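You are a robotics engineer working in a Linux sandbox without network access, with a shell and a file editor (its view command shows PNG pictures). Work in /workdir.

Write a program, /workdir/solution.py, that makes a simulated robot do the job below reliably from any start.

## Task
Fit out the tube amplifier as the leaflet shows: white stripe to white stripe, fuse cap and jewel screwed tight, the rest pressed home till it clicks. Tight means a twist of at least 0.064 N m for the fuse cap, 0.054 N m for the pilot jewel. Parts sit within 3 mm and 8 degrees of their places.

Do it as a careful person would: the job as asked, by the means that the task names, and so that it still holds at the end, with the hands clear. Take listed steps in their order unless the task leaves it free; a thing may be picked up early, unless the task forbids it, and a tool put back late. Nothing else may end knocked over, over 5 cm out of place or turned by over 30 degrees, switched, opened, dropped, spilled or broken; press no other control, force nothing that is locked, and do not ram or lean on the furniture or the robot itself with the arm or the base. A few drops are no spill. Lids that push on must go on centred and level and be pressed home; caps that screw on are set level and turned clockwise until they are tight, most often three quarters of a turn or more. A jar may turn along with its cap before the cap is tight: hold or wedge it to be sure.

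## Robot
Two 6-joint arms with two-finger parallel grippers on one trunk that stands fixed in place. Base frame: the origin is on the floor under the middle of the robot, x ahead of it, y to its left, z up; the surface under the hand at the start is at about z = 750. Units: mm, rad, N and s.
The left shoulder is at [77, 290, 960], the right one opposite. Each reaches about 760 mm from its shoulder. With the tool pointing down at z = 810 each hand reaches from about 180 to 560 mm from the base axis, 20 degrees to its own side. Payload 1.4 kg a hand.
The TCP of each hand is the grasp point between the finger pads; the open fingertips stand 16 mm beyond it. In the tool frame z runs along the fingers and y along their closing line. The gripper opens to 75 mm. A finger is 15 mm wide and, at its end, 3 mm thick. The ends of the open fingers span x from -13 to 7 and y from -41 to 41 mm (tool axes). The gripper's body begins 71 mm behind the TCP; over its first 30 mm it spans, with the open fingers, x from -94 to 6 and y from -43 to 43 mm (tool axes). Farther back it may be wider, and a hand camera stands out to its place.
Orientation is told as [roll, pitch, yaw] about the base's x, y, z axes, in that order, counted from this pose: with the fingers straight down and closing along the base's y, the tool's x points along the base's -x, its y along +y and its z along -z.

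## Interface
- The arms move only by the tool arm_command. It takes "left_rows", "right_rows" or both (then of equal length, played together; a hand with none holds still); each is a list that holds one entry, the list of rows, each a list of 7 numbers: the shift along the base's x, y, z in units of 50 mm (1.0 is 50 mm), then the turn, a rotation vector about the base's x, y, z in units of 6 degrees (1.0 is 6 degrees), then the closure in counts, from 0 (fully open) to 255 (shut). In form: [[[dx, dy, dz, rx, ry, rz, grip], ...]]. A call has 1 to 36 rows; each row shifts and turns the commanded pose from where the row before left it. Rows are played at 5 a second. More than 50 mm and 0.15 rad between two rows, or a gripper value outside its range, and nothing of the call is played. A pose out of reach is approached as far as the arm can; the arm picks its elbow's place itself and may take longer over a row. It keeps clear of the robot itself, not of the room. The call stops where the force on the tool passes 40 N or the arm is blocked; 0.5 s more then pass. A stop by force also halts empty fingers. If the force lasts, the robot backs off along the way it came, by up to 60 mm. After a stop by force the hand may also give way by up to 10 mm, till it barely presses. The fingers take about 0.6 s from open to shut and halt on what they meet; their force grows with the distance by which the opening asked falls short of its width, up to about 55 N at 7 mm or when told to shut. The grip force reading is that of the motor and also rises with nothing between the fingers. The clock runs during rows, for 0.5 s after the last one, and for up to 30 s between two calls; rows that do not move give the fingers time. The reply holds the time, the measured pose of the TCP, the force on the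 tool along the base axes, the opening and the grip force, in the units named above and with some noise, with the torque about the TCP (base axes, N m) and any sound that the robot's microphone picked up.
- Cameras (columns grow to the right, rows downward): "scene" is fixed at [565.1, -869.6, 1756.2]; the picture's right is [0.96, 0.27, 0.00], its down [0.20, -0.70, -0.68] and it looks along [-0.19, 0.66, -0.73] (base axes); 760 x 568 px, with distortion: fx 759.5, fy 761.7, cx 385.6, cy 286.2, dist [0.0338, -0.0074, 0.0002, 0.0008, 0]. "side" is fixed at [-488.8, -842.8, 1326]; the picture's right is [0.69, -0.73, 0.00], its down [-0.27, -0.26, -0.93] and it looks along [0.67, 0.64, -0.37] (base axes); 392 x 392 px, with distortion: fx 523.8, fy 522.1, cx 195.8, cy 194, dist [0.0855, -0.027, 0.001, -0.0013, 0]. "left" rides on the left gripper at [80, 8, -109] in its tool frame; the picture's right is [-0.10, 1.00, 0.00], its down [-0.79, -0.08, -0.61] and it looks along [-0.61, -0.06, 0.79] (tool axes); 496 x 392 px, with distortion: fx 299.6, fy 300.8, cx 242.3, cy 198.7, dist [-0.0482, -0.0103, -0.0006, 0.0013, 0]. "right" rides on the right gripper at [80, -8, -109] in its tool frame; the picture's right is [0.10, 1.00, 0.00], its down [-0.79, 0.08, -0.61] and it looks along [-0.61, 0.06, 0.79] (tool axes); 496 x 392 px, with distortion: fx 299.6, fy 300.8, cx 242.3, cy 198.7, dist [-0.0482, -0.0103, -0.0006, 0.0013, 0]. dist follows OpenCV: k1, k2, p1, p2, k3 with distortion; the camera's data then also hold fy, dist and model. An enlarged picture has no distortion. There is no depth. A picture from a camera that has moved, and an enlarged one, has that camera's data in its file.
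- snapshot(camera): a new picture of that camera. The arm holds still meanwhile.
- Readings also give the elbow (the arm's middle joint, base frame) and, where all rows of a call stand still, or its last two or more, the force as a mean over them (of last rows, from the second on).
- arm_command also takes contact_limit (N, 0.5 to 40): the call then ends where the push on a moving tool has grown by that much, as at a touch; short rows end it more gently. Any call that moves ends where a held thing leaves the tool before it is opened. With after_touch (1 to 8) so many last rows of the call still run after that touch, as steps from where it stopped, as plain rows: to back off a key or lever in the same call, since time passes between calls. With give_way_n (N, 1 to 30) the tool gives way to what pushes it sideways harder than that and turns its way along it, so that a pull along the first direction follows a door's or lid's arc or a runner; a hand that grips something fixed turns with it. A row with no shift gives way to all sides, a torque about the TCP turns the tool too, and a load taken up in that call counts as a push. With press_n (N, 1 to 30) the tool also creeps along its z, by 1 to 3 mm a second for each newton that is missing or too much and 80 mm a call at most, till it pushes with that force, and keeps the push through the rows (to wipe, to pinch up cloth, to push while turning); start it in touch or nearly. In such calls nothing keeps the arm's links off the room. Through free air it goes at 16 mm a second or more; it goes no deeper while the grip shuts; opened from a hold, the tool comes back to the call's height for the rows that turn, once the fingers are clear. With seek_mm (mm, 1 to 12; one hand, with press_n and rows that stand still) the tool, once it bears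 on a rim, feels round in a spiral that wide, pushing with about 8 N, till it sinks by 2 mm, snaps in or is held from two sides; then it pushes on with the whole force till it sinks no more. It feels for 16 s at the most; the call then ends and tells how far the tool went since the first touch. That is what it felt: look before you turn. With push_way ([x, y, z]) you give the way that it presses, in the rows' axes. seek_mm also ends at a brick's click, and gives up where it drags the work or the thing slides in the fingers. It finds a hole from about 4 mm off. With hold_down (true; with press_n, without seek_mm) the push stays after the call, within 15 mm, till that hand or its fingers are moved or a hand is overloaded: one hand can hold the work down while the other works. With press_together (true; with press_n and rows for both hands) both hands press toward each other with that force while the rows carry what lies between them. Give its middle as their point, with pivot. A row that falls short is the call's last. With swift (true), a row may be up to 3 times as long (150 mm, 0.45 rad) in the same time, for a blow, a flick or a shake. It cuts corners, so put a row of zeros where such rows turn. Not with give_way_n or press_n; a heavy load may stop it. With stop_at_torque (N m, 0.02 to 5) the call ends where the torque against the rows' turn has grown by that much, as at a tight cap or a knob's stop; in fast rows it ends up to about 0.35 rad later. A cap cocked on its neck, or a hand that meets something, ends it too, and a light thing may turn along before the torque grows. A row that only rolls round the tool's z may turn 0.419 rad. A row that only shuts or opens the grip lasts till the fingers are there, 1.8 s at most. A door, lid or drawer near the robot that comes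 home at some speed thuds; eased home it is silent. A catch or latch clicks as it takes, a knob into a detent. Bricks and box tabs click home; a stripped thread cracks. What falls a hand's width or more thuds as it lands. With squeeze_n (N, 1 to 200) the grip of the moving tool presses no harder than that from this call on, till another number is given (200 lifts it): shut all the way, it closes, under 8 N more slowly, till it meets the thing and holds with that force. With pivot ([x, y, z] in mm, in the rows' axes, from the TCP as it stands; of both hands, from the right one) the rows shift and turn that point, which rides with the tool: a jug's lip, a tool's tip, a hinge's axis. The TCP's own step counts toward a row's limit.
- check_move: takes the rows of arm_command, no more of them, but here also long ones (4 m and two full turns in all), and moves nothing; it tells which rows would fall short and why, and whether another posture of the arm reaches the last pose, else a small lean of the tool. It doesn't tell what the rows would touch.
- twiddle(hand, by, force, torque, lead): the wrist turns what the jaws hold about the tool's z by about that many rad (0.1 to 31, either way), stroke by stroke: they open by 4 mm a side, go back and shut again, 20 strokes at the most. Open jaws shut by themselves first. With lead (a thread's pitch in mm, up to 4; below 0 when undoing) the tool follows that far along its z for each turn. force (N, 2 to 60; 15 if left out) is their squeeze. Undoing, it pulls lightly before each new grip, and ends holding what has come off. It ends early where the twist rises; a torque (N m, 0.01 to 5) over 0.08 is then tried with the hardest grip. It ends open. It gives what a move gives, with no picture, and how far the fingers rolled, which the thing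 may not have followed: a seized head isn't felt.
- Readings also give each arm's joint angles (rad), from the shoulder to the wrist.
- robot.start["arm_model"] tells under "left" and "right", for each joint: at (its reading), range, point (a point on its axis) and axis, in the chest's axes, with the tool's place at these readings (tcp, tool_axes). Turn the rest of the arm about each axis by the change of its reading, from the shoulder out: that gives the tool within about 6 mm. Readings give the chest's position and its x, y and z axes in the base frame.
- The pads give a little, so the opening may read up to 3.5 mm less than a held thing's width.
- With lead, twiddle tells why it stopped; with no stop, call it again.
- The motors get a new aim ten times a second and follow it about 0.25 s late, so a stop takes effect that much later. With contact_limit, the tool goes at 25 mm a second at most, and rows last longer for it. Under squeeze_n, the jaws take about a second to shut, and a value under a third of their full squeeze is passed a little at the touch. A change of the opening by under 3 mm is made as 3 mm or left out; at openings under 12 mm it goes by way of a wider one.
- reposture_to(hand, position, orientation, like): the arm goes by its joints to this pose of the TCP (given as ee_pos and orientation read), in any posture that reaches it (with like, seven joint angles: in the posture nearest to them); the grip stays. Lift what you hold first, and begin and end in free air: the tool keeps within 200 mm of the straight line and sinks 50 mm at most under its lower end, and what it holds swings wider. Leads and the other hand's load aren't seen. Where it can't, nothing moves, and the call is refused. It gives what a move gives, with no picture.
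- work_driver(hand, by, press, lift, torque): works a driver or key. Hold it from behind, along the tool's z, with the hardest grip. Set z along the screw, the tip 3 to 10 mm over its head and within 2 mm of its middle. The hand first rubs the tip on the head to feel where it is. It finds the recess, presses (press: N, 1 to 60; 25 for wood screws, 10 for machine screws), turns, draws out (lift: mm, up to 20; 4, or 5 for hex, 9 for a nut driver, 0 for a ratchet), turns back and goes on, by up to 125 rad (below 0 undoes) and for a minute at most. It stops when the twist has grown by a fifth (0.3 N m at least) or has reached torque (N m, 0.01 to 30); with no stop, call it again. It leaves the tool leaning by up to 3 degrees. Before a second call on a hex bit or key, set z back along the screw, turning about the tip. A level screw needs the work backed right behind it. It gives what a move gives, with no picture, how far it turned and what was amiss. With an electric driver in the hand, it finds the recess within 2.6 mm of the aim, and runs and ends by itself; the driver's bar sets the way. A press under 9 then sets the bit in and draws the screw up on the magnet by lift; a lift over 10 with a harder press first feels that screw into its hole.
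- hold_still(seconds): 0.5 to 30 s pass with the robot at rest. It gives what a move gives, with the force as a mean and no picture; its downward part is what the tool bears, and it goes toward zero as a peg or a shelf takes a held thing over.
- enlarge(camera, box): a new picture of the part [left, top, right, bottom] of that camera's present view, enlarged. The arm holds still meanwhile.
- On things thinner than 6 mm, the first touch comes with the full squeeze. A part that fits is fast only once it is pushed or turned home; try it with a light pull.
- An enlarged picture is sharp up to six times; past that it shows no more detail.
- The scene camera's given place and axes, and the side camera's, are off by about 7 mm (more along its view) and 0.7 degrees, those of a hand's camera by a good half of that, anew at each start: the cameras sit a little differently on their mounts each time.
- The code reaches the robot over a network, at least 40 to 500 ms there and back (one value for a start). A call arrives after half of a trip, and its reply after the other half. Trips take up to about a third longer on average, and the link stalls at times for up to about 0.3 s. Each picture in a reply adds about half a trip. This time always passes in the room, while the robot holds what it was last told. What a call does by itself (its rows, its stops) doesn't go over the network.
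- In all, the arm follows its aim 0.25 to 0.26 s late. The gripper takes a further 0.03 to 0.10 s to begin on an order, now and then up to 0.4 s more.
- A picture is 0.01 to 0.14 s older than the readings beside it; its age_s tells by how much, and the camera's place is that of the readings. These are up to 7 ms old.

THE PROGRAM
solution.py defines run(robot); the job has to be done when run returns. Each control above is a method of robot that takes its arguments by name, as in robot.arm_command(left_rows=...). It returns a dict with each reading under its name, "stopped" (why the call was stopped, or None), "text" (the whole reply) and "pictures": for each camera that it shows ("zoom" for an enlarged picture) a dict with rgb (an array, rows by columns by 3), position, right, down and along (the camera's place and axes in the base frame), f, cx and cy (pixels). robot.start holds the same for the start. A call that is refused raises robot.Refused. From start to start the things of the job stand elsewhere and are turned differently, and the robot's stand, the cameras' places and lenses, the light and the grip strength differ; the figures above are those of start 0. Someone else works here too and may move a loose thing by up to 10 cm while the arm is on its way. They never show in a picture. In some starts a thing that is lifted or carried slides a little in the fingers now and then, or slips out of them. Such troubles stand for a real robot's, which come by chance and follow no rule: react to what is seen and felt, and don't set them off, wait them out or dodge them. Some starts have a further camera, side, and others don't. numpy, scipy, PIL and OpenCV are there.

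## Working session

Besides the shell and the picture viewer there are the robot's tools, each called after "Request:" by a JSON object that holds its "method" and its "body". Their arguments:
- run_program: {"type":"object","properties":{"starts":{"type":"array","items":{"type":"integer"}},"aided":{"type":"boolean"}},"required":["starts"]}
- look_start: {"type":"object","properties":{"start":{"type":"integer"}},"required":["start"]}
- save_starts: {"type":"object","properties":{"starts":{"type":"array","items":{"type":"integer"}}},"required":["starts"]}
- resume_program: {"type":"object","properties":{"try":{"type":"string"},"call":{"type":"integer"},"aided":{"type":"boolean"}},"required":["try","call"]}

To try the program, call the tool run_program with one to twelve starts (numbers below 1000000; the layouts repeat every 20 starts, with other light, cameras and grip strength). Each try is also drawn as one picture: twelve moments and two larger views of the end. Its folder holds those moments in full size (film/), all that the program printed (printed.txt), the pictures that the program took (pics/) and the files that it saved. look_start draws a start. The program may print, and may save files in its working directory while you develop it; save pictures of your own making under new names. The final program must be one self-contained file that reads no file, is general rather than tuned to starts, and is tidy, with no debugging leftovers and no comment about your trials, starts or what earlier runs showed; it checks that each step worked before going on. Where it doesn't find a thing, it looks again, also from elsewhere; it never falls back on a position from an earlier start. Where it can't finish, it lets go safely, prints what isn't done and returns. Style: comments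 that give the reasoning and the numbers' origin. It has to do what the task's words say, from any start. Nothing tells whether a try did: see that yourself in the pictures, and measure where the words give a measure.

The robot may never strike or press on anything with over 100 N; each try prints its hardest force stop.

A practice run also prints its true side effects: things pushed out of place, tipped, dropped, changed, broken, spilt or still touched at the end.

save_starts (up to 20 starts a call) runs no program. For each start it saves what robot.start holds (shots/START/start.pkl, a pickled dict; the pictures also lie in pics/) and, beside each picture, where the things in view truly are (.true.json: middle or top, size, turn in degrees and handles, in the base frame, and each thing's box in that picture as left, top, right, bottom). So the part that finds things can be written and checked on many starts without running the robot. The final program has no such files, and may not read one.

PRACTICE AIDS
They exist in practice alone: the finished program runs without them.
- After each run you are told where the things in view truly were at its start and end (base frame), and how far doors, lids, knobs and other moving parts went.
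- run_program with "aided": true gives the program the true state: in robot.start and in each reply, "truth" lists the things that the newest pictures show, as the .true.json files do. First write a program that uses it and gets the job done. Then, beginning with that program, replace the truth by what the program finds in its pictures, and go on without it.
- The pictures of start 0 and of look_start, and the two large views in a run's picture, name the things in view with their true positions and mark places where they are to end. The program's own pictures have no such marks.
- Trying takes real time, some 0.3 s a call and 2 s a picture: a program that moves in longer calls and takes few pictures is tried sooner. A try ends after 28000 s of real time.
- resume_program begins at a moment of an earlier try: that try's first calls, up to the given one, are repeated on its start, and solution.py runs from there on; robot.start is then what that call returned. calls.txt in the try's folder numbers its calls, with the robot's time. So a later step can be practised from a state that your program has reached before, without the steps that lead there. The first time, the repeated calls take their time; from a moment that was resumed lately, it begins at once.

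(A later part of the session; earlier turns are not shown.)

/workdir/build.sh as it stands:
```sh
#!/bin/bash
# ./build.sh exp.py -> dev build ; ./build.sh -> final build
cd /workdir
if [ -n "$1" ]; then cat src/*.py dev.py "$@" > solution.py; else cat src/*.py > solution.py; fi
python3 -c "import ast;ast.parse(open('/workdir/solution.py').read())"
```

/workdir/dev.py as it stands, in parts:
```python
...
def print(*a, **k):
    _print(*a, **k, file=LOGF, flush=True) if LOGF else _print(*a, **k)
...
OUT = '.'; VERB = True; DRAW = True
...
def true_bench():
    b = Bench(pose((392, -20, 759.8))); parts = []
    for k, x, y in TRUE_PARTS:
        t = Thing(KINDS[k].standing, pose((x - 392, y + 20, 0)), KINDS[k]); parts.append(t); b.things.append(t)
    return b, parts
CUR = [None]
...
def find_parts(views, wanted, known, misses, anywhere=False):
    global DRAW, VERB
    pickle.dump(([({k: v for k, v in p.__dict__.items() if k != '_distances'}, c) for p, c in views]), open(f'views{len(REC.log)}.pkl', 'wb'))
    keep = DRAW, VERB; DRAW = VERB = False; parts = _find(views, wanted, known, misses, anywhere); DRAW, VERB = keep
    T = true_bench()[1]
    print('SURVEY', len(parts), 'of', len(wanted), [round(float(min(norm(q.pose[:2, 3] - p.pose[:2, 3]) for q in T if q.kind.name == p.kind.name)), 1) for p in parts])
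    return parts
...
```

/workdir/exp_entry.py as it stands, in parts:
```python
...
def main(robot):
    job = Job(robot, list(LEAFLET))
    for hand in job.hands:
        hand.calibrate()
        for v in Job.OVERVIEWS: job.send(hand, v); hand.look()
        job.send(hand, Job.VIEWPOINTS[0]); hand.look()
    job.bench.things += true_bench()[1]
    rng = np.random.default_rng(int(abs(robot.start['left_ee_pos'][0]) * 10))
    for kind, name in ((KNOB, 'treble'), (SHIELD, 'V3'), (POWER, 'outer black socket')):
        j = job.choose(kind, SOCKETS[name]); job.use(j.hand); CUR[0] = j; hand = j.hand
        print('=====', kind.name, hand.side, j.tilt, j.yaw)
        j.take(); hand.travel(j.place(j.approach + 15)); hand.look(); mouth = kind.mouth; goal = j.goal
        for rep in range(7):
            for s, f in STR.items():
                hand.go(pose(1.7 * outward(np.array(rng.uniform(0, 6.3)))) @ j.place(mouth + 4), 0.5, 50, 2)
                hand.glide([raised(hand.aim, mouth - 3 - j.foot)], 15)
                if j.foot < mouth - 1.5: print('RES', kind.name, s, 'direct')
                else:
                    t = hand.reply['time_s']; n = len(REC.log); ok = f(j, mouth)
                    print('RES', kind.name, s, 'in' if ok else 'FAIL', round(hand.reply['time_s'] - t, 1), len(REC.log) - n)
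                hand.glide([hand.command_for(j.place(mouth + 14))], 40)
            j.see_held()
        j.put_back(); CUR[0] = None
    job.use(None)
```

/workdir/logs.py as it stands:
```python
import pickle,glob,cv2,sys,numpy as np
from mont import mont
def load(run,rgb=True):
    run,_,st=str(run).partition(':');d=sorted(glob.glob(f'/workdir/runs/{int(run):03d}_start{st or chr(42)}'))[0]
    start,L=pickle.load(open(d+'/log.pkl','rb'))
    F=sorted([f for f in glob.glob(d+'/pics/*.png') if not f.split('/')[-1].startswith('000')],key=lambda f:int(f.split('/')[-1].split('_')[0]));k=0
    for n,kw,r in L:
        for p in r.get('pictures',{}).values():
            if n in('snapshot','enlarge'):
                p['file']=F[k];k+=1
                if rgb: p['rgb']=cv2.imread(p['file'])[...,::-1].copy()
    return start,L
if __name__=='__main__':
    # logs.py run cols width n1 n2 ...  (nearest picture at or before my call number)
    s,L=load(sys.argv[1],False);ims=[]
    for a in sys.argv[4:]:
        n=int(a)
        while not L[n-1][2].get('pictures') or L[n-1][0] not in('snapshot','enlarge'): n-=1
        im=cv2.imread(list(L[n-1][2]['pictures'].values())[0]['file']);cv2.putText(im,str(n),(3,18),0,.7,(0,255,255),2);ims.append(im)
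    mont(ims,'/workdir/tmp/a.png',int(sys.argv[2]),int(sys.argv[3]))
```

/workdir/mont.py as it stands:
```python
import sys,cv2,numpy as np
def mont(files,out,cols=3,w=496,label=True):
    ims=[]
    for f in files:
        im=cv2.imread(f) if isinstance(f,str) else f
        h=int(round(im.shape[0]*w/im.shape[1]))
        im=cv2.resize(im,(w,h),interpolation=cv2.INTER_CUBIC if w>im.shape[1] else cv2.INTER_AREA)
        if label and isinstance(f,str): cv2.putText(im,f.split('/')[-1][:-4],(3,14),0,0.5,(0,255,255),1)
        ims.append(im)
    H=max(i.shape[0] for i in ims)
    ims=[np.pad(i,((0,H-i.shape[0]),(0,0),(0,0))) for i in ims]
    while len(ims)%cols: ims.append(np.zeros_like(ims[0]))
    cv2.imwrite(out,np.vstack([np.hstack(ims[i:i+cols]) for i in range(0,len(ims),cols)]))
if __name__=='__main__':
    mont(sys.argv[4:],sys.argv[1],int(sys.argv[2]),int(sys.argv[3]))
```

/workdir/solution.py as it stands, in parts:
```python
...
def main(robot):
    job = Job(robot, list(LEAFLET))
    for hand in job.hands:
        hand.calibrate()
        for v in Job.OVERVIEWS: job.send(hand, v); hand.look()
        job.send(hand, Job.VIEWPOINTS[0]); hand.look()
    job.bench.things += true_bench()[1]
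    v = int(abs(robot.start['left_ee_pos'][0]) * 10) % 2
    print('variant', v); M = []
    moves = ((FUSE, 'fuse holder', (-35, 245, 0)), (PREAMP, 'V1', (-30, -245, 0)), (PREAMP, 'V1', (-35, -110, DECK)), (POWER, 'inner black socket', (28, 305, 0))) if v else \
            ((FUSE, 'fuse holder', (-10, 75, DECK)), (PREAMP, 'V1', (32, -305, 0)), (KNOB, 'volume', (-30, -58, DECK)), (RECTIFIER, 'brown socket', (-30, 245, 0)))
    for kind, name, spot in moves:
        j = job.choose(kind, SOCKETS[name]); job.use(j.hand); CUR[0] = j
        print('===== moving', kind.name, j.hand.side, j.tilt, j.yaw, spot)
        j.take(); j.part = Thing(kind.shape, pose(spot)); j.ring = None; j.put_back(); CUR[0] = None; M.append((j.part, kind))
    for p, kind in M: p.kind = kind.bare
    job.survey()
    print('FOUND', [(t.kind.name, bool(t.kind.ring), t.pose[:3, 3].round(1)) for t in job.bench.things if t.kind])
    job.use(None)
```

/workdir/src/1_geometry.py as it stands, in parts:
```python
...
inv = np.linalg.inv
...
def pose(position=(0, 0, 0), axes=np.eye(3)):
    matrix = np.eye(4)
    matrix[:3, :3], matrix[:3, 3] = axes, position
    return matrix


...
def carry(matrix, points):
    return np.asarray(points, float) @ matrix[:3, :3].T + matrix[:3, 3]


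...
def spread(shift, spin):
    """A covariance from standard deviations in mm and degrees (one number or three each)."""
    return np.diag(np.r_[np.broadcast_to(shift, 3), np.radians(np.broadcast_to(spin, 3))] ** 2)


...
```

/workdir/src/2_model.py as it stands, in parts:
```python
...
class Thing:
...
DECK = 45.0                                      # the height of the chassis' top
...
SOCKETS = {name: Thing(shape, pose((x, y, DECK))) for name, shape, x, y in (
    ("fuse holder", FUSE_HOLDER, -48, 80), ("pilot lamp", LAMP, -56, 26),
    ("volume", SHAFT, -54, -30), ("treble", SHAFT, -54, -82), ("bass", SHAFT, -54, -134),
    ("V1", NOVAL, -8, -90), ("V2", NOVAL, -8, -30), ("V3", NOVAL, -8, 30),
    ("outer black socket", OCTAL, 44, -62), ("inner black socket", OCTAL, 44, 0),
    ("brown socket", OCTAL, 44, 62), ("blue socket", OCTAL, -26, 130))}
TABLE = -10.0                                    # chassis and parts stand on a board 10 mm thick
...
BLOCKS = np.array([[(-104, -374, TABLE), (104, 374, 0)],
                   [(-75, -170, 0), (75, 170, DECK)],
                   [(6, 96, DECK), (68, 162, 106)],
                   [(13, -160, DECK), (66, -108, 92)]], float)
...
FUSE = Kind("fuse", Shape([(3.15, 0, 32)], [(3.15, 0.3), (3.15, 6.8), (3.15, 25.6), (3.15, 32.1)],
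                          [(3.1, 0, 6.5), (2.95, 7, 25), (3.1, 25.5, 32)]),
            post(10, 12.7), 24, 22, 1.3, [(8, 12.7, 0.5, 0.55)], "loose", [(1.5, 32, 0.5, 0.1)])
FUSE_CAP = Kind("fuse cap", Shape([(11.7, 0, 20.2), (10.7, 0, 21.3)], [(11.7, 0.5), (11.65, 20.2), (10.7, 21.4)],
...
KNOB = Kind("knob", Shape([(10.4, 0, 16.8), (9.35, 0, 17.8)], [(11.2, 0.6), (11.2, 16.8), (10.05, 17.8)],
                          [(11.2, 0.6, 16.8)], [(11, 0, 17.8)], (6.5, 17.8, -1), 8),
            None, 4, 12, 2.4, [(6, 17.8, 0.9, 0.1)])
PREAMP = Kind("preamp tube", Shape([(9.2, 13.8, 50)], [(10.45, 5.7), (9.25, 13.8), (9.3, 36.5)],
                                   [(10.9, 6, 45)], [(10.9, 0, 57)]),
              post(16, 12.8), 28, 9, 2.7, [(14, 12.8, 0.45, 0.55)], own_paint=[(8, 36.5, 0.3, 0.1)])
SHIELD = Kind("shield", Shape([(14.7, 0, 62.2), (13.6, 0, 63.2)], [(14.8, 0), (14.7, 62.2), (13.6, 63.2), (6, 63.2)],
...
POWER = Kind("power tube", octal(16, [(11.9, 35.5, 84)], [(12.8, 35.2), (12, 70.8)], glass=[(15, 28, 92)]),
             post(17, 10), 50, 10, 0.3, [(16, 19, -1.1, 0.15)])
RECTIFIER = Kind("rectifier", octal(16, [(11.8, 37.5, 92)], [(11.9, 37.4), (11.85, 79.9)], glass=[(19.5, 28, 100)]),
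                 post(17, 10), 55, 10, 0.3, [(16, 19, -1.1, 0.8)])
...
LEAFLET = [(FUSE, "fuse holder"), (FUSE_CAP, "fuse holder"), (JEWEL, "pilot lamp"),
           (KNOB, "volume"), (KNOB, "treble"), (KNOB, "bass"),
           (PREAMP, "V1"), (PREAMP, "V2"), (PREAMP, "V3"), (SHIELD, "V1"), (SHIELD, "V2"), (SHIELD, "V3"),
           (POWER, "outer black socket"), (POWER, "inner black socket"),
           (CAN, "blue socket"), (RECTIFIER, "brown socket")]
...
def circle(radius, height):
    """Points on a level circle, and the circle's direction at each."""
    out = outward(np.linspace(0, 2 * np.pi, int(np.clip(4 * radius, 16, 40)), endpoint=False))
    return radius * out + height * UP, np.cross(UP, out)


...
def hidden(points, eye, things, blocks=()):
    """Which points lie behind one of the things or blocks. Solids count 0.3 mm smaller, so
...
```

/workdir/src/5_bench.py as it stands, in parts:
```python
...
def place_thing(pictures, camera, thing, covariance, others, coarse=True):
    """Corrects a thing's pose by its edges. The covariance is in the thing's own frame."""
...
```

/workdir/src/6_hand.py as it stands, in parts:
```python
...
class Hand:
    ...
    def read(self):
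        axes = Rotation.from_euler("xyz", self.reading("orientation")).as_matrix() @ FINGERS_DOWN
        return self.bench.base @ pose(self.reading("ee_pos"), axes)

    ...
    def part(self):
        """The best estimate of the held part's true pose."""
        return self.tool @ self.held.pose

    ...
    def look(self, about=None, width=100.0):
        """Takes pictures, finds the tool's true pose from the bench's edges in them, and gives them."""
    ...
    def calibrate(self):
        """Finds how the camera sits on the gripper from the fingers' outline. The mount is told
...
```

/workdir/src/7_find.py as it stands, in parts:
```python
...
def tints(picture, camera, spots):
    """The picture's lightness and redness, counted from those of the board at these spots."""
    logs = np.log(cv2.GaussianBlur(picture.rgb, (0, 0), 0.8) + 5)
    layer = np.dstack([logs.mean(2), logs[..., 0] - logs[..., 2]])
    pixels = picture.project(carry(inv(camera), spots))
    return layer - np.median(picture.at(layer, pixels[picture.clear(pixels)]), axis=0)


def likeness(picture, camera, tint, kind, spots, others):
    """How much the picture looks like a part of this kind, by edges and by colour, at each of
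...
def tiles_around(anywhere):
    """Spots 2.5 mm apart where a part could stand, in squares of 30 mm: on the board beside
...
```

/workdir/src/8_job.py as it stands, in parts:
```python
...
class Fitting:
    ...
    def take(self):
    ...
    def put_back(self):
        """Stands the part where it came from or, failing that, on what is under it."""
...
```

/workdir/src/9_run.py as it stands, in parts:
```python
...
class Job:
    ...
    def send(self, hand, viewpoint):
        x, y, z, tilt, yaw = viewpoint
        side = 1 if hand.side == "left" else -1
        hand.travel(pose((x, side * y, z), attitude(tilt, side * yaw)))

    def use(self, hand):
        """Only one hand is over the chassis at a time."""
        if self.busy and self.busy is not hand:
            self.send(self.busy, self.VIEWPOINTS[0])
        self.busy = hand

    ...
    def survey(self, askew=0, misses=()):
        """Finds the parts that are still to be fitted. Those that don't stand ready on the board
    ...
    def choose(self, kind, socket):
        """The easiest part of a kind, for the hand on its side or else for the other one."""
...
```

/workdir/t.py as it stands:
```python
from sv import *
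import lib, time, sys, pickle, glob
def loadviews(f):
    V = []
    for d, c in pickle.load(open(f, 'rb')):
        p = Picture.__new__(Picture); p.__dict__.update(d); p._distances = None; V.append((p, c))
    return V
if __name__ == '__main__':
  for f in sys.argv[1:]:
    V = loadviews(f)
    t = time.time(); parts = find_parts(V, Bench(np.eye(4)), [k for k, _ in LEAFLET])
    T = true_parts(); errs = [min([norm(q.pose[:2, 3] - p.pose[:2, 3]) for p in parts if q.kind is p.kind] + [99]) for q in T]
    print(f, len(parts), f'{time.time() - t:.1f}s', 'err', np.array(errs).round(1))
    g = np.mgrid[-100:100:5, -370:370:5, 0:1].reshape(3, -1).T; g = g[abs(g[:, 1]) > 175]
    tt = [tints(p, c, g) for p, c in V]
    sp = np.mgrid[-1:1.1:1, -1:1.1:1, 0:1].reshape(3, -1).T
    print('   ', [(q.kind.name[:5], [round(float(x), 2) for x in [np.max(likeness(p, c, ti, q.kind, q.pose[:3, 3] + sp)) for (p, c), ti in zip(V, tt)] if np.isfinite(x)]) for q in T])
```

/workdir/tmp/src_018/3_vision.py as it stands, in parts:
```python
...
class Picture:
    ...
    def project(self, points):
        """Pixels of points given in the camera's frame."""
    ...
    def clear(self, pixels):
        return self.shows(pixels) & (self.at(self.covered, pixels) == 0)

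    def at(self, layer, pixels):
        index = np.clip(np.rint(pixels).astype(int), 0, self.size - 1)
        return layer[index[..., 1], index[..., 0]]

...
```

```bash
cd /workdir && cat > exp_bare.py <<'EOF'
def main(robot):
    job = Job(robot, list(LEAFLET))
    for hand in job.hands:
        hand.calibrate()
        for v in Job.OVERVIEWS: job.send(hand, v); hand.look()
        job.send(hand, Job.VIEWPOINTS[0]); hand.look()
    job.bench.things += true_bench()[1]
    v = int(abs(robot.start['left_ee_pos'][0]) * 10) % 2
    print('variant', v); M = []
    moves = ((FUSE, 'fuse holder', (-35, 245, 0)), (PREAMP, 'V1', (-30, -245, 0)), (PREAMP, 'V1', (-35, -110, DECK)), (POWER, 'inner black socket', (28, 305, 0))) if v else \
            ((FUSE, 'fuse holder', (-10, 75, DECK)), (PREAMP, 'V1', (32, -305, 0)), (KNOB, 'volume', (-30, -58, DECK)), (RECTIFIER, 'brown socket', (-30, 245, 0)))
    for kind, name, spot in moves:
        j = job.choose(kind, SOCKETS[name]); job.use(j.hand); CUR[0] = j
        print('===== moving', kind.name, j.hand.side, j.tilt, j.yaw, spot)
        j.take(); CUR[0] = None; j.part = Thing(kind.shape, pose(spot)); j.ring = None; j.put_back(); M.append((j.part, kind))
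    for p, kind in M: p.kind = kind.bare
    job.survey()
    print('FOUND', [(t.kind.name, bool(t.kind.ring), t.pose[:3, 3].round(1)) for t in job.bench.things if t.kind])
    job.use(None)
EOF
./build.sh exp_bare.py; cat sv.py lib.py | head -80
```

```text
from lib import *
import logs, re
TRUE_PARTS = [('fuse', 388, 195), ('fuse cap', 328, 195), ('jewel', 328, 257)] + [('knob', 328, y) for y in (-235, -297, -359)] + \
    [('preamp tube', 392, y) for y in (-235, -297, -359)] + [('shield', 456, y) for y in (-235, -297, -359)] + \
    [('power tube', 454, 257), ('power tube', 454, 319), ('filter can', 388, 319), ('rectifier', 454, 195)]
KINDS = {k.name: k for k, _ in LEAFLET}
def true_parts(): return [Thing(KINDS[k].standing, pose((x - 392, y + 20, 0)), KINDS[k]) for k, x, y in TRUE_PARTS]
def surveys(run):
    start, L = logs.load(run); out = []
    r, s = run.split(':')
    for l in open(f'/workdir/runs/{int(r):03d}_start{s}/dev.txt'):
        if l.startswith('SURVEY'):
            n = int(l.split()[1]); cam = np.array(eval(l[l.index('['):])).reshape(4, 4)
            side, shot = list(L[n - 1][2]['pictures'].items())[0]
            pic = Picture(shot)
            R = Rotation.from_euler('xyz', start[f'{side}_orientation']).as_matrix() @ FINGERS_DOWN
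            mount = inv(pose(start[f'{side}_ee_pos'], R)) @ Picture(start['pictures'][side]).told
            body = [(x, y, -58) for x in (6, -94) for y in (-70, 70)]
            for corners in fingers(np.vstack([FINGER_FAR, FINGER_NEAR, FINGER_ROOT]), 75) + [body]:
                pic.cover(carry(inv(mount), corners))
            out.append((pic, cam, side))
    return out
import glob
_src = ''.join(open(f).read() for f in sorted(glob.glob('/workdir/src/*.py')))
exec(compile(_src, 'src', 'exec'))
np.set_printoptions(precision=2, suppress=True, linewidth=200)
```

Request:
{"method": "run_program", "body": {"starts": [0,3]}}

```text
start 0: the program ran to its end; ended at 340 s after 253 calls; force stops 0; side effects: none; picture: runs/020_start0/film.png
truly, at the start (base frame, mm): mains fuse middle [388.0, 195.0, 776.0], turned -90.0 degrees; fuse cap middle [328.0, 195.0, 770.0], turned -90.0 degrees; pilot jewel middle [328.0, 257.0, 770.0], turned -90.0 degrees; amplifier knob middle [328.0, -235.0, 768.0], turned -90.0 degrees; amplifier knob middle [328.0, -297.0, 768.0], turned -90.0 degrees; amplifier knob middle [328.0, -359.0, 768.0], turned -90.0 degrees; preamp tube middle [392.0, -235.0, 788.0], turned -90.0 degrees; preamp tube middle [392.0, -297.0, 788.0], turned -90.0 degrees; preamp tube middle [392.0, -359.0, 788.0], turned -90.0 degrees; tube shield middle [456.0, -235.0, 791.0], turned -90.0 degrees; tube shield middle [456.0, -297.0, 791.0], turned -90.0 degrees; tube shield middle [456.0, -359.0, 791.0], turned -90.0 degrees; rectifier tube middle [454.0, 195.0, 810.0], turned -90.0 degrees; power tube middle [454.0, 257.0, 806.0], turned -90.0 degrees; power tube middle [454.0, 319.0, 806.0], turned -90.0 degrees; filter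 can middle [388.0, 319.0, 800.0], turned -90.0 degrees
truly, at the end (base frame, mm): mains fuse middle [384.0, 54.0, 821.0], turned -91.0 degrees; fuse cap middle [328.0, 195.0, 770.0], turned -90.0 degrees; pilot jewel middle [328.0, 257.0, 770.0], turned -90.0 degrees; amplifier knob middle [328.0, -235.0, 768.0], turned -90.0 degrees; amplifier knob middle [328.0, -297.0, 768.0], turned -90.0 degrees; amplifier knob middle [360.0, -78.0, 813.0], turned -90.0 degrees; preamp tube middle [392.0, -235.0, 788.0], turned -90.0 degrees; preamp tube middle [392.0, -297.0, 788.0], turned -90.0 degrees; preamp tube middle [423.0, -326.0, 788.0], turned -90.0 degrees; tube shield middle [456.0, -235.0, 791.0], turned -90.0 degrees; tube shield middle [456.0, -297.0, 791.0], turned -90.0 degrees; tube shield middle [456.0, -359.0, 791.0], turned -90.0 degrees; rectifier tube middle [360.0, 226.0, 810.0], turned -92.0 degrees; power tube middle [454.0, 257.0, 806.0], turned -90.0 degrees; power tube middle [454.0, 319.0, 806.0], turned -90.0 degrees; filter can middle [388.0, 319.0, 800.0], turned -90.0 degrees

start 3: the program ran to its end; ended at 280 s after 258 calls; force stops 0; side effects: none; picture: runs/020_start3/film.png
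truly, at the start (base frame, mm): mains fuse middle [388.0, 195.0, 776.0], turned -90.0 degrees; fuse cap middle [328.0, 195.0, 770.0], turned -90.0 degrees; pilot jewel middle [328.0, 257.0, 770.0], turned -90.0 degrees; amplifier knob middle [328.0, -235.0, 768.0], turned -90.0 degrees; amplifier knob middle [328.0, -297.0, 768.0], turned -90.0 degrees; amplifier knob middle [328.0, -359.0, 768.0], turned -90.0 degrees; preamp tube middle [392.0, -235.0, 788.0], turned -90.0 degrees; preamp tube middle [392.0, -297.0, 788.0], turned -90.0 degrees; preamp tube middle [392.0, -359.0, 788.0], turned -90.0 degrees; tube shield middle [456.0, -235.0, 791.0], turned -90.0 degrees; tube shield middle [456.0, -297.0, 791.0], turned -90.0 degrees; tube shield middle [456.0, -359.0, 791.0], turned -90.0 degrees; rectifier tube middle [454.0, 195.0, 810.0], turned -90.0 degrees; power tube middle [454.0, 257.0, 806.0], turned -90.0 degrees; power tube middle [454.0, 319.0, 806.0], turned -90.0 degrees; filter can middle [388.0, 319.0, 800.0], turned -90.0 degrees
truly, at the end (base frame, mm): mains fuse middle [358.0, 225.0, 776.0], turned -91.0 degrees; fuse cap middle [328.0, 195.0, 770.0], turned -90.0 degrees; pilot jewel middle [328.0, 257.0, 770.0], turned -90.0 degrees; amplifier knob middle [328.0, -235.0, 768.0], turned -90.0 degrees; amplifier knob middle [328.0, -297.0, 768.0], turned -90.0 degrees; amplifier knob middle [328.0, -359.0, 768.0], turned -90.0 degrees; preamp tube middle [392.0, -235.0, 788.0], turned -90.0 degrees; preamp tube middle [357.0, -130.0, 833.0], turned -90.0 degrees; preamp tube middle [360.0, -266.0, 788.0], turned -90.0 degrees; tube shield middle [456.0, -235.0, 791.0], turned -90.0 degrees; tube shield middle [456.0, -297.0, 791.0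], turned -90.0 degrees; tube shield middle [456.0, -359.0, 791.0], turned -90.0 degrees; rectifier tube middle [454.0, 195.0, 810.0], turned -90.0 degrees; power tube middle [454.0, 257.0, 806.0], turned -90.0 degrees; power tube middle [419.0, 283.0, 806.0], turned -91.0 degrees; filter can middle [388.0, 319.0, 800.0], turned -90.0 degrees
```

```bash
cd /workdir && for s in 0 3; do grep -E "SURVEY|FOUND|TROUBLE|Traceback|=====|real" runs/020_start$s/dev.txt; ls runs/020_start$s/views*; done
```

```text
===== moving fuse left 30 0 (-10, 75, 45.0)
===== moving preamp tube right 20 -15 (32, -305, 0)
===== moving knob right 20 0 (-30, -58, 45.0)
===== moving rectifier left 15 -45 (-30, 245, 0)
SURVEY 13 of 16 [0.1, 0.1, 0.1, 0.1, 0.0, 0.1, 0.1, 0.1, 0.1, 0.2, 0.0, 0.3, 98.7]
SURVEY 2 of 3 [160.0, 522.3]
FOUND [('preamp tube', True, array([   0.1, -214.9,    0. ])), ('preamp tube', True, array([   0.1, -277. ,    0. ])), ('shield', False, array([  64., -277.,    0.])), ('knob', False, array([ -64. , -276.9,    0. ])), ('knob', False, array([ -64., -215.,    0.])), ('jewel', False, array([-63.9, 276.9,   0. ])), ('shield', False, array([  64. , -338.9,    0. ])), ('fuse cap', False, array([-63.9, 215. ,   0. ])), ('shield', False, array([  64.1, -215. ,    0. ])), ('power tube', True, array([ 62.2, 276.9,   0. ])), ('filter can', True, array([ -4., 339.,   0.])), ('power tube', True, array([ 62.2, 339.2,   0. ])), ('rectifier', True, array([-31.8, 246. ,   0. ])), ('knob', False, array([-31.8, -58.2,  45. ])), ('fuse', False, array([  47.6, -304.7,    0. ]))]
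real time 354 in calls 272
runs/020_start0/views230.pkl
runs/020_start0/views252.pkl
===== moving fuse left 30 0 (-35, 245, 0)
===== moving preamp tube right 20 -15 (-30, -245, 0)
===== moving preamp tube right 20 -30 (-35, -110, 45.0)
===== moving power tube left 20 -15 (28, 305, 0)
SURVEY 13 of 16 [0.1, 0.1, 0.1, 0.1, 0.1, 0.7, 0.1, 0.3, 0.1, 0.2, 44.2, 0.5, 0.3]
SURVEY 1 of 3 [42.2]
FOUND [('knob', False, array([ -63.9, -276.9,    0. ])), ('knob', False, array([ -63.9, -215.1,    0. ])), ('preamp tube', True, array([   0.1, -215. ,    0. ])), ('knob', False, array([ -63.9, -338.9,    0. ])), ('shield', False, array([  64.1, -277. ,    0. ])), ('jewel', False, array([-64.2, 277.7,   0. ])), ('shield', False, array([  64. , -339.1,    0. ])), ('fuse cap', False, array([-63.8, 214.8,   0. ])), ('shield', False, array([  64.1, -214.9,    0. ])), ('filter can', True, array([ -4. , 339.2,   0. ])), ('power tube', True, array([ 26.5, 303.4,   0. ])), ('power tube', True, array([ 62.1, 277.5,   0. ])), ('rectifier', True, array([ 62.2, 214.7,   0. ])), ('fuse', False, array([-34. , 244.7,   0. ]))]
real time 299 in calls 224
runs/020_start3/views235.pkl
runs/020_start3/views257.pkl
```

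```bash
cd /workdir && cat vw.py; python3 vw.py runs/020_start3/views257.pkl 4 496 0 1 2 3 4 5 6 7 8 9 10 11 12 13
```

```text
from t import *
from mont import mont
# vw.py viewsfile cols width [idx...]
V = loadviews(sys.argv[1]); idx = [int(a) for a in sys.argv[4:]] or range(len(V))
mont([np.clip(V[i][0].rgb[..., ::-1], 0, 255).astype(np.uint8) for i in idx], '/workdir/tmp/a.png', int(sys.argv[2]), int(sys.argv[3]))
```

View /workdir/tmp/a.png

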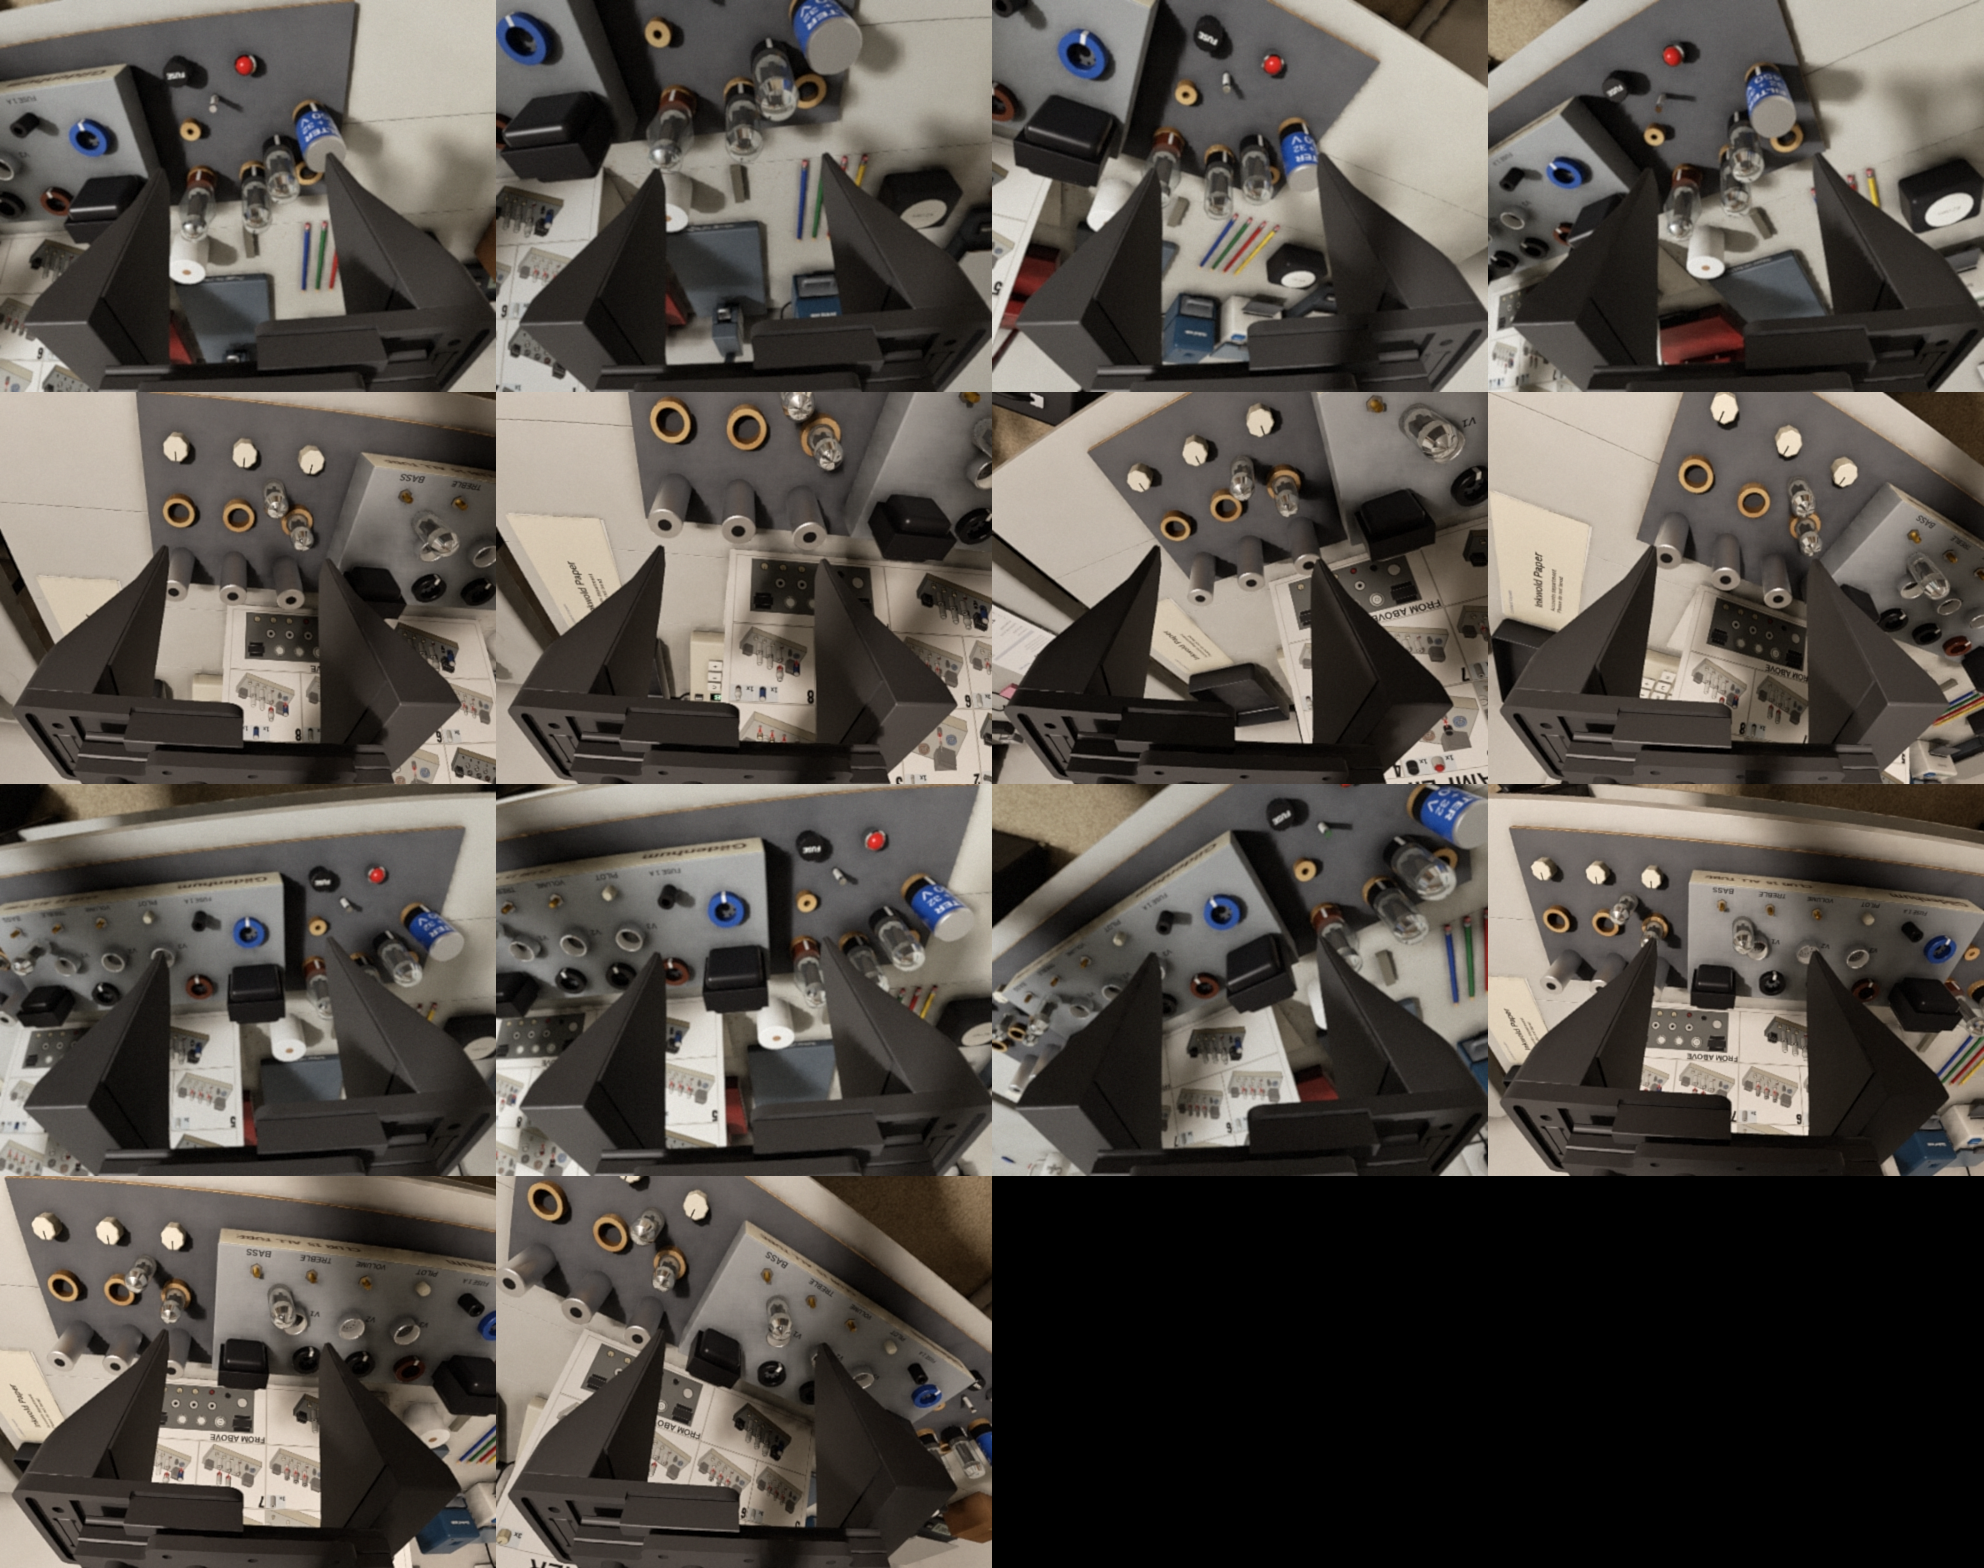

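```bash
cd /workdir && cat > tmp/bp.py <<'EOF'
import sys; sys.path.insert(0,'/workdir')
from t import *
C=[('runs/020_start3/views257.pkl',[(FUSE,(-34,244.7,0)),(PREAMP,(-32,-246,0)),(PREAMP,(-35,-110,45))]),
   ('runs/020_start0/views252.pkl',[(FUSE,(-8,74,45)),(PREAMP,(31,-306,0))])]
g=np.vstack(list(tiles_around(False)))
near=np.mgrid[-2:2.1:0.5,-2:2.1:0.5,0:1].reshape(3,-1).T
for f,parts in C:
    V=loadviews(f); L=[tints(p,c,g) for p,c in V]
    for kind,spot in parts:
        k=replace(kind,ring=None,paint=[])
        likes=np.array([likeness(p,c,t,k,spot+near,[]) for (p,c),t in zip(V,L)])
        m=np.nansum(likes,0)/(np.isfinite(likes).sum(0)+.2); b=m.argmax(); s=spot+near[b]
        print(kind.name,s,'edges',m[b].round(2),likes[:,b].round(2))
        th=Thing(k.from_afar,pose(s))
        fits=[place_thing([p],c,th,spread((3,3,.1),.05),[])[0] for (p,c),l in zip(V,likes[:,b]) if np.isfinite(l)]
        print('   shares',[(round(x.share,2),x.count) for x in fits])
        for r,h in ([(1.5,32),(3.1,29),(3.1,3)] if kind is FUSE else [(3,57),(3,54),(5,52),(7,50),(8,45),(8,36.5),(9.3,25),(9.3,15),(10,8)]):
            o=[]
            for (p,c),t,l in zip(V,L,likes[:,b]):
                if not np.isfinite(l): continue
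                ring=circle(r,h)[0]+s; ring=ring[~hidden(ring,c[:3,3],[th],BLOCKS)]
                if len(ring)<4: o.append('-'); continue
                v=p.at(t,p.project(carry(inv(c),ring))); o.append('%.2f/%.2f(%.2f)'%(*np.median(v,0),v[:,0].std()))
            print('    ',r,h,' '.join(o))
EOF
python3 tmp/bp.py
```

```text
fuse [-33.5 244.7   0. ] edges 0.7 [0.73  nan 0.75 0.59  nan  nan  nan  nan 0.8  0.8  0.7   nan  nan  nan]
   shares [(0.85, 68), (0.85, 71), (0.75, 68), (0.85, 68), (0.9, 68), (0.65, 68)]
     1.5 32 0.66/0.06(0.04) 0.38/0.13(0.04) -0.30/0.50(0.05) 0.31/0.12(0.02) 0.44/0.11(0.02) -0.02/-0.01(0.02)
     3.1 29 0.32/0.06(0.09) 0.23/0.06(0.09) -0.10/0.08(0.06) 0.16/0.06(0.10) 0.23/0.05(0.04) -0.04/-0.04(0.09)
     3.1 3 -0.09/0.03(0.27) 0.09/0.01(0.17) -0.36/0.02(0.30) 0.24/0.00(0.17) 0.25/0.00(0.10) 0.07/-0.01(0.14)
preamp tube [ -31.  -245.5    0. ] edges 0.72 [ nan  nan  nan  nan 0.75  nan 0.75 0.75  nan  nan  nan 0.74 0.73 0.77]
   shares [(0.6, 99), (0.68, 98), (0.69, 98), (0.8, 99), (0.7, 98), (0.56, 98)]
     3 57 0.56/0.06(0.21) 0.58/0.03(0.21) 0.38/0.08(0.14) 0.72/0.03(0.15) 0.71/0.04(0.17) 0.78/0.03(0.26)
     3 54 0.39/0.07(0.17) 0.52/0.04(0.24) 0.43/0.07(0.13) 0.67/0.03(0.22) 0.67/0.03(0.24) 0.70/0.03(0.30)
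     5 52 0.55/0.05(0.17) 0.52/0.04(0.22) 0.48/0.06(0.17) 0.67/0.03(0.28) 0.66/0.03(0.32) 0.67/0.03(0.29)
     7 50 0.53/0.06(0.18) 0.48/0.03(0.22) 0.42/0.07(0.14) 0.52/0.03(0.23) 0.56/0.02(0.25) 0.65/0.03(0.24)
     8 45 - - - - - -
     8 36.5 - - - - - -
     9.3 25 0.11/0.06(0.17) -0.25/0.07(0.27) -0.20/0.07(0.29) -0.06/0.07(0.30) -0.01/0.09(0.29) 0.10/0.05(0.27)
     9.3 15 0.17/0.06(0.06) 0.11/0.04(0.22) 0.18/0.05(0.13) 0.15/0.04(0.26) 0.17/0.04(0.21) 0.31/0.04(0.20)
     10 8 -0.01/0.06(0.06) -0.12/0.06(0.19) -0.04/0.05(0.06) -0.10/0.05(0.26) -0.04/0.05(0.22) 0.02/0.05(0.17)
preamp tube [ -35. -110.   45.] edges 0.76 [ nan  nan  nan  nan 0.69  nan 0.79 0.63  nan  nan  nan 0.83 0.87 0.87]
   shares [(0.79, 101), (0.89, 99), (0.61, 99), (0.9, 100), (0.88, 99), (0.82, 98)]
     3 57 0.34/0.07(0.09) 0.38/0.06(0.14) 0.17/0.06(0.16) 0.60/0.05(0.18) 0.51/0.06(0.22) 0.53/0.06(0.19)
     3 54 0.33/0.10(0.09) 0.36/0.09(0.09) 0.31/0.11(0.16) 0.51/0.07(0.18) 0.43/0.06(0.20) 0.45/0.09(0.14)
     5 52 0.33/0.08(0.09) 0.39/0.07(0.17) 0.38/0.09(0.16) 0.55/0.06(0.19) 0.50/0.05(0.15) 0.51/0.06(0.11)
     7 50 0.38/0.08(0.32) 0.36/0.07(0.35) 0.35/0.08(0.25) 0.45/0.06(0.24) 0.43/0.06(0.30) 0.54/0.07(0.29)
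     8 45 - - - - - -
     8 36.5 - - - - - -
     9.3 25 -0.02/0.05(0.31) 0.02/0.03(0.29) -0.09/0.06(0.27) 0.12/0.03(0.18) 0.14/0.03(0.20) 0.25/0.03(0.23)
     9.3 15 0.15/0.04(0.04) 0.25/0.03(0.05) 0.02/0.06(0.06) 0.30/0.03(0.10) 0.28/0.02(0.09) 0.35/0.02(0.04)
     10 8 -0.01/0.04(0.07) -0.02/0.03(0.07) -0.03/0.04(0.07) 0.14/0.03(0.14) 0.13/0.02(0.09) 0.20/0.02(0.07)
fuse [-8. 74. 45.] edges 0.69 [0.68  nan  nan  nan  nan  nan  nan  nan 0.7  0.65 0.76 0.76 0.71  nan]
   shares [(0.85, 68), (0.71, 68), (0.75, 68), (0.79, 71), (0.85, 68), (0.87, 68)]
     1.5 32 1.10/-0.09(0.04) 0.76/0.07(0.08) 1.12/-0.04(0.04) 0.69/0.05(0.02) -0.04/-0.07(0.03) 0.54/-0.05(0.07)
     3.1 29 0.31/-0.03(0.16) 0.42/0.01(0.09) 0.61/-0.02(0.13) 0.36/0.01(0.09) -0.28/0.09(0.10) -0.28/0.07(0.14)
     3.1 3 0.11/-0.01(0.06) 0.23/-0.01(0.05) 0.36/-0.05(0.08) 0.13/-0.03(0.05) -0.67/0.13(0.05) -0.47/0.09(0.09)
preamp tube [  31.5 -305.     0. ] edges 0.69 [ nan  nan  nan  nan 0.77 0.76 0.62 0.73  nan  nan  nan 0.67 0.64 0.78]
   shares [(0.77, 98), (0.73, 99), (0.69, 100), (0.75, 100), (0.72, 100), (0.73, 100), (0.77, 100)]
     3 57 0.62/0.01(0.23) 0.66/0.02(0.29) 0.44/0.04(0.12) 0.41/0.04(0.23) 0.51/0.03(0.14) 0.51/0.03(0.16) 0.67/0.02(0.12)
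     3 54 0.48/0.05(0.24) 0.58/0.03(0.26) 0.45/0.05(0.16) 0.39/0.04(0.25) 0.62/0.02(0.16) 0.57/0.03(0.14) 0.70/0.02(0.17)
     5 52 0.47/0.04(0.26) 0.61/0.03(0.22) 0.53/0.04(0.21) 0.49/0.04(0.18) 0.60/0.00(0.15) 0.55/0.03(0.18) 0.76/0.01(0.19)
     7 50 0.51/0.04(0.21) 0.64/0.02(0.16) 0.44/0.03(0.17) 0.53/0.02(0.19) 0.55/0.00(0.15) 0.55/0.01(0.13) 0.68/-0.00(0.18)
     8 45 - - - - - - -
     8 36.5 - - - - - - -
     9.3 25 -0.29/0.08(0.19) -0.03/0.05(0.22) -0.26/0.07(0.29) -0.12/0.08(0.19) -0.08/0.05(0.29) -0.09/0.04(0.30) -0.01/0.04(0.29)
     9.3 15 0.18/0.04(0.12) 0.19/0.04(0.14) 0.16/0.03(0.28) 0.14/0.03(0.11) 0.37/0.02(0.29) 0.36/0.02(0.27) 0.21/0.02(0.18)
     10 8 -0.08/0.05(0.13) 0.02/0.05(0.15) 0.26/0.03(0.26) -0.02/0.05(0.09) 0.44/0.03(0.28) 0.35/0.03(0.28) 0.23/0.02(0.24)
```

```bash
cd /workdir && sed -i 's/own_paint=\[(8, 36.5, 0.3, 0.1)\]/own_paint=[(5, 52, 0.5, 0.05)]/; s/\[(1.5, 32, 0.5, 0.1)\]/[(1.5, 32, 0.5, 0.05)]/' src/2_model.py && cat > tmp/f.py <<'EOF'
import sys; sys.path.insert(0,'/workdir')
from t import *
G=find_parts.__globals__; c0=G['confirm']; OUT=[]
def confirm(views,part,others):
    fr=sys._getframe(1).f_locals
    r=c0(views,part,others)
    if part not in fr['parts'] and (fr['anywhere'] or not r or max(fr['likes'])<.5): OUT.append(f"<{part.kind.name} {part.pose[:3,3].round()} {max(fr['likes']):.2f} {r}>")
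    return r
G['confirm']=confirm
for f in sys.argv[1:]:
    OUT.clear(); t=time.time(); V=loadviews(f); wanted=[k for k,_ in LEAFLET]; fixed=list(SOCKETS.values())
    P=find_parts(V[:8],wanted,fixed,[])
    for p in P: wanted.remove(p.kind)
    OUT.append('||')
    Q=find_parts(V,[k.bare for k in wanted],fixed+P,[],True) if wanted else []
    print(f[5:],len(P),len(Q),[k.name for k in wanted],f'{time.time()-t:.0f}s',', '.join(OUT))
EOF
python3 tmp/f.py runs/020_start3/views257.pkl runs/020_start0/views252.pkl
```

```text
020_start3/views257.pkl 16 0 [] 27s <filter can [ -4. 339.   0.] 0.45 True>, <power tube [ 27. 303.   0.] 0.44 True>, <power tube [ 62. 277.   0.] 0.44 True>, <rectifier [ 62. 215.   0.] 0.44 True>, ||
020_start0/views252.pkl 15 1 ['knob'] 29s <filter can [ -4. 339.   0.] 0.49 True>, <rectifier [-32. 246.   0.] 0.37 True>, ||, <knob [-32. -58.  45.] 0.69 True>
```

```bash
cd /workdir && python3 - <<'EOF'
s=open('tmp/f.py').read()
s=s.replace("fixed=list(SOCKETS.values())","fixed=list(SOCKETS.values()); on=list(fixed)\n    R={'020_start3':[(FUSE,-4,215),(PREAMP,0,-277),(PREAMP,0,-339),(POWER,62,339)],'020_start0':[(FUSE,-4,215),(PREAMP,0,-339),(RECTIFIER,62,215)]}.get(f.split('/')[1],[])\n    fixed+=[Thing(k.ring,pose((x,y,0))) for k,x,y in R]")
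s=s.replace("fixed+P,[],True","on+P,[],True")
open('tmp/f.py','w').write(s)
EOF
python3 tmp/f.py runs/020_start3/views257.pkl runs/020_start0/views252.pkl
```

```text
020_start3/views257.pkl 13 3 ['fuse', 'preamp tube', 'preamp tube'] 31s <filter can [ -4. 339.   0.] 0.45 True>, <power tube [ 27. 303.   0.] 0.44 True>, <power tube [ 62. 277.   0.] 0.44 True>, <rectifier [ 62. 215.   0.] 0.44 True>, ||, <preamp tube [ -35. -110.   45.] 0.74 True>, <preamp tube [ -30. -246.    0.] 0.69 True>, <fuse [-34. 245.   0.] 0.54 True>
020_start0/views252.pkl 13 3 ['fuse', 'knob', 'preamp tube'] 40s <filter can [ -4. 339.   0.] 0.49 True>, <rectifier [-32. 246.   0.] 0.37 True>, ||, <knob [-32. -58.  45.] 0.69 True>, <preamp tube [  33. -306.    0.] 0.65 True>, <fuse [-8. 74. 45.] 0.48 True>
```

```bash
cd /workdir && python3 - <<'EOF'
import pickle
for s in (0,3):
    st,L=pickle.load(open(f'runs/020_start{s}/log.pkl','rb')); print(st['left_ee_pos'], st['right_ee_pos'])
EOF
sed -n 1,200p summ.py
```

```text
[308.8, 126.6, 1002.8] [255.4, -97.7, 1002.2]
[302.9, 140.5, 1002.4] [304.8, -141.4, 1004.1]
import sys, re, glob
def parts(d):
    txt = open(d + '/dev.txt').read(); return txt.split('=====')
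AB = {'fuse': 'Fu', 'fuse cap': 'Cap', 'jewel': 'Jw', 'knob': 'K', 'preamp tube': 'V', 'shield': 'S', 'power tube': 'P', 'filter can': 'Can', 'rectifier': 'R'}
PUSHES = (4, 10, 15, 20, 24, 28, 32, 36, 40)
for d in sorted(sum([glob.glob(f'/workdir/runs/{int(a.split(":")[0]):03d}_start{(a.split(":") + ["*"])[1]}') for a in sys.argv[1:]], [])):
    head, *P = parts(d); out = []
    for p in P:
        name = re.match(r' (.*?) (left|right)', p).group(1)
        att = len(re.findall(r'^#\d+ enter<bring', p, re.M)); circ = len(re.findall(r'^#\d+ feel<enter', p, re.M))
        s = f'{AB[name]}:{(att + 1) // 2}/{circ}'
        pr = re.findall(r'^#\d+ push<press.*F \[\S+ \S+ (\S+)\].*op \S+ (.*)$', p, re.M)
        for f, h in pr:
            if 'snap' in h: s += f' {f}N'
        if len(re.findall(r'regrip<press', p)): s += ' RETRY'
        if name in ('fuse cap', 'jewel'):
            r = re.findall(r'^#\d+ roll<screw.*$', p, re.M); s += ' ' + ''.join('T' if 'torque' in x else '.' for x in r)
        c = re.findall(r'check step \[(.*?)\].*share (\S+)', p)
        if c:
            v = [float(x) for x in c[-1][0].split()]
            if len(c) > 1 or float(c[-1][1]) < 0.55 or max(map(abs, v[:3])) > 1.2: s += f' chk{len(c)}({c[-1][1]} z{v[2]:.1f})'
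        for t in re.findall(r'^TROUBLE (.*)', p, re.M): s += f' !!{t[:60]}'
        for t in re.findall(r'op \S+ (thud|crack|\w+) ', p):
            if t not in ('snap',): s += f' <{t}>'
        if 'DONE' not in p: s += ' NOTDONE'
        out.append(s)
    print(d.split('/')[-1], re.findall(r'SURVEY (\d+)', head), re.findall(r'^TROUBLE (.*)', head, re.M) or '', ' | '.join(out), re.findall(r'real time (\d+)', P[-1] if P else head), 'CRASH' if 'Traceback' in open(d + '/dev.txt').read() else '')
```

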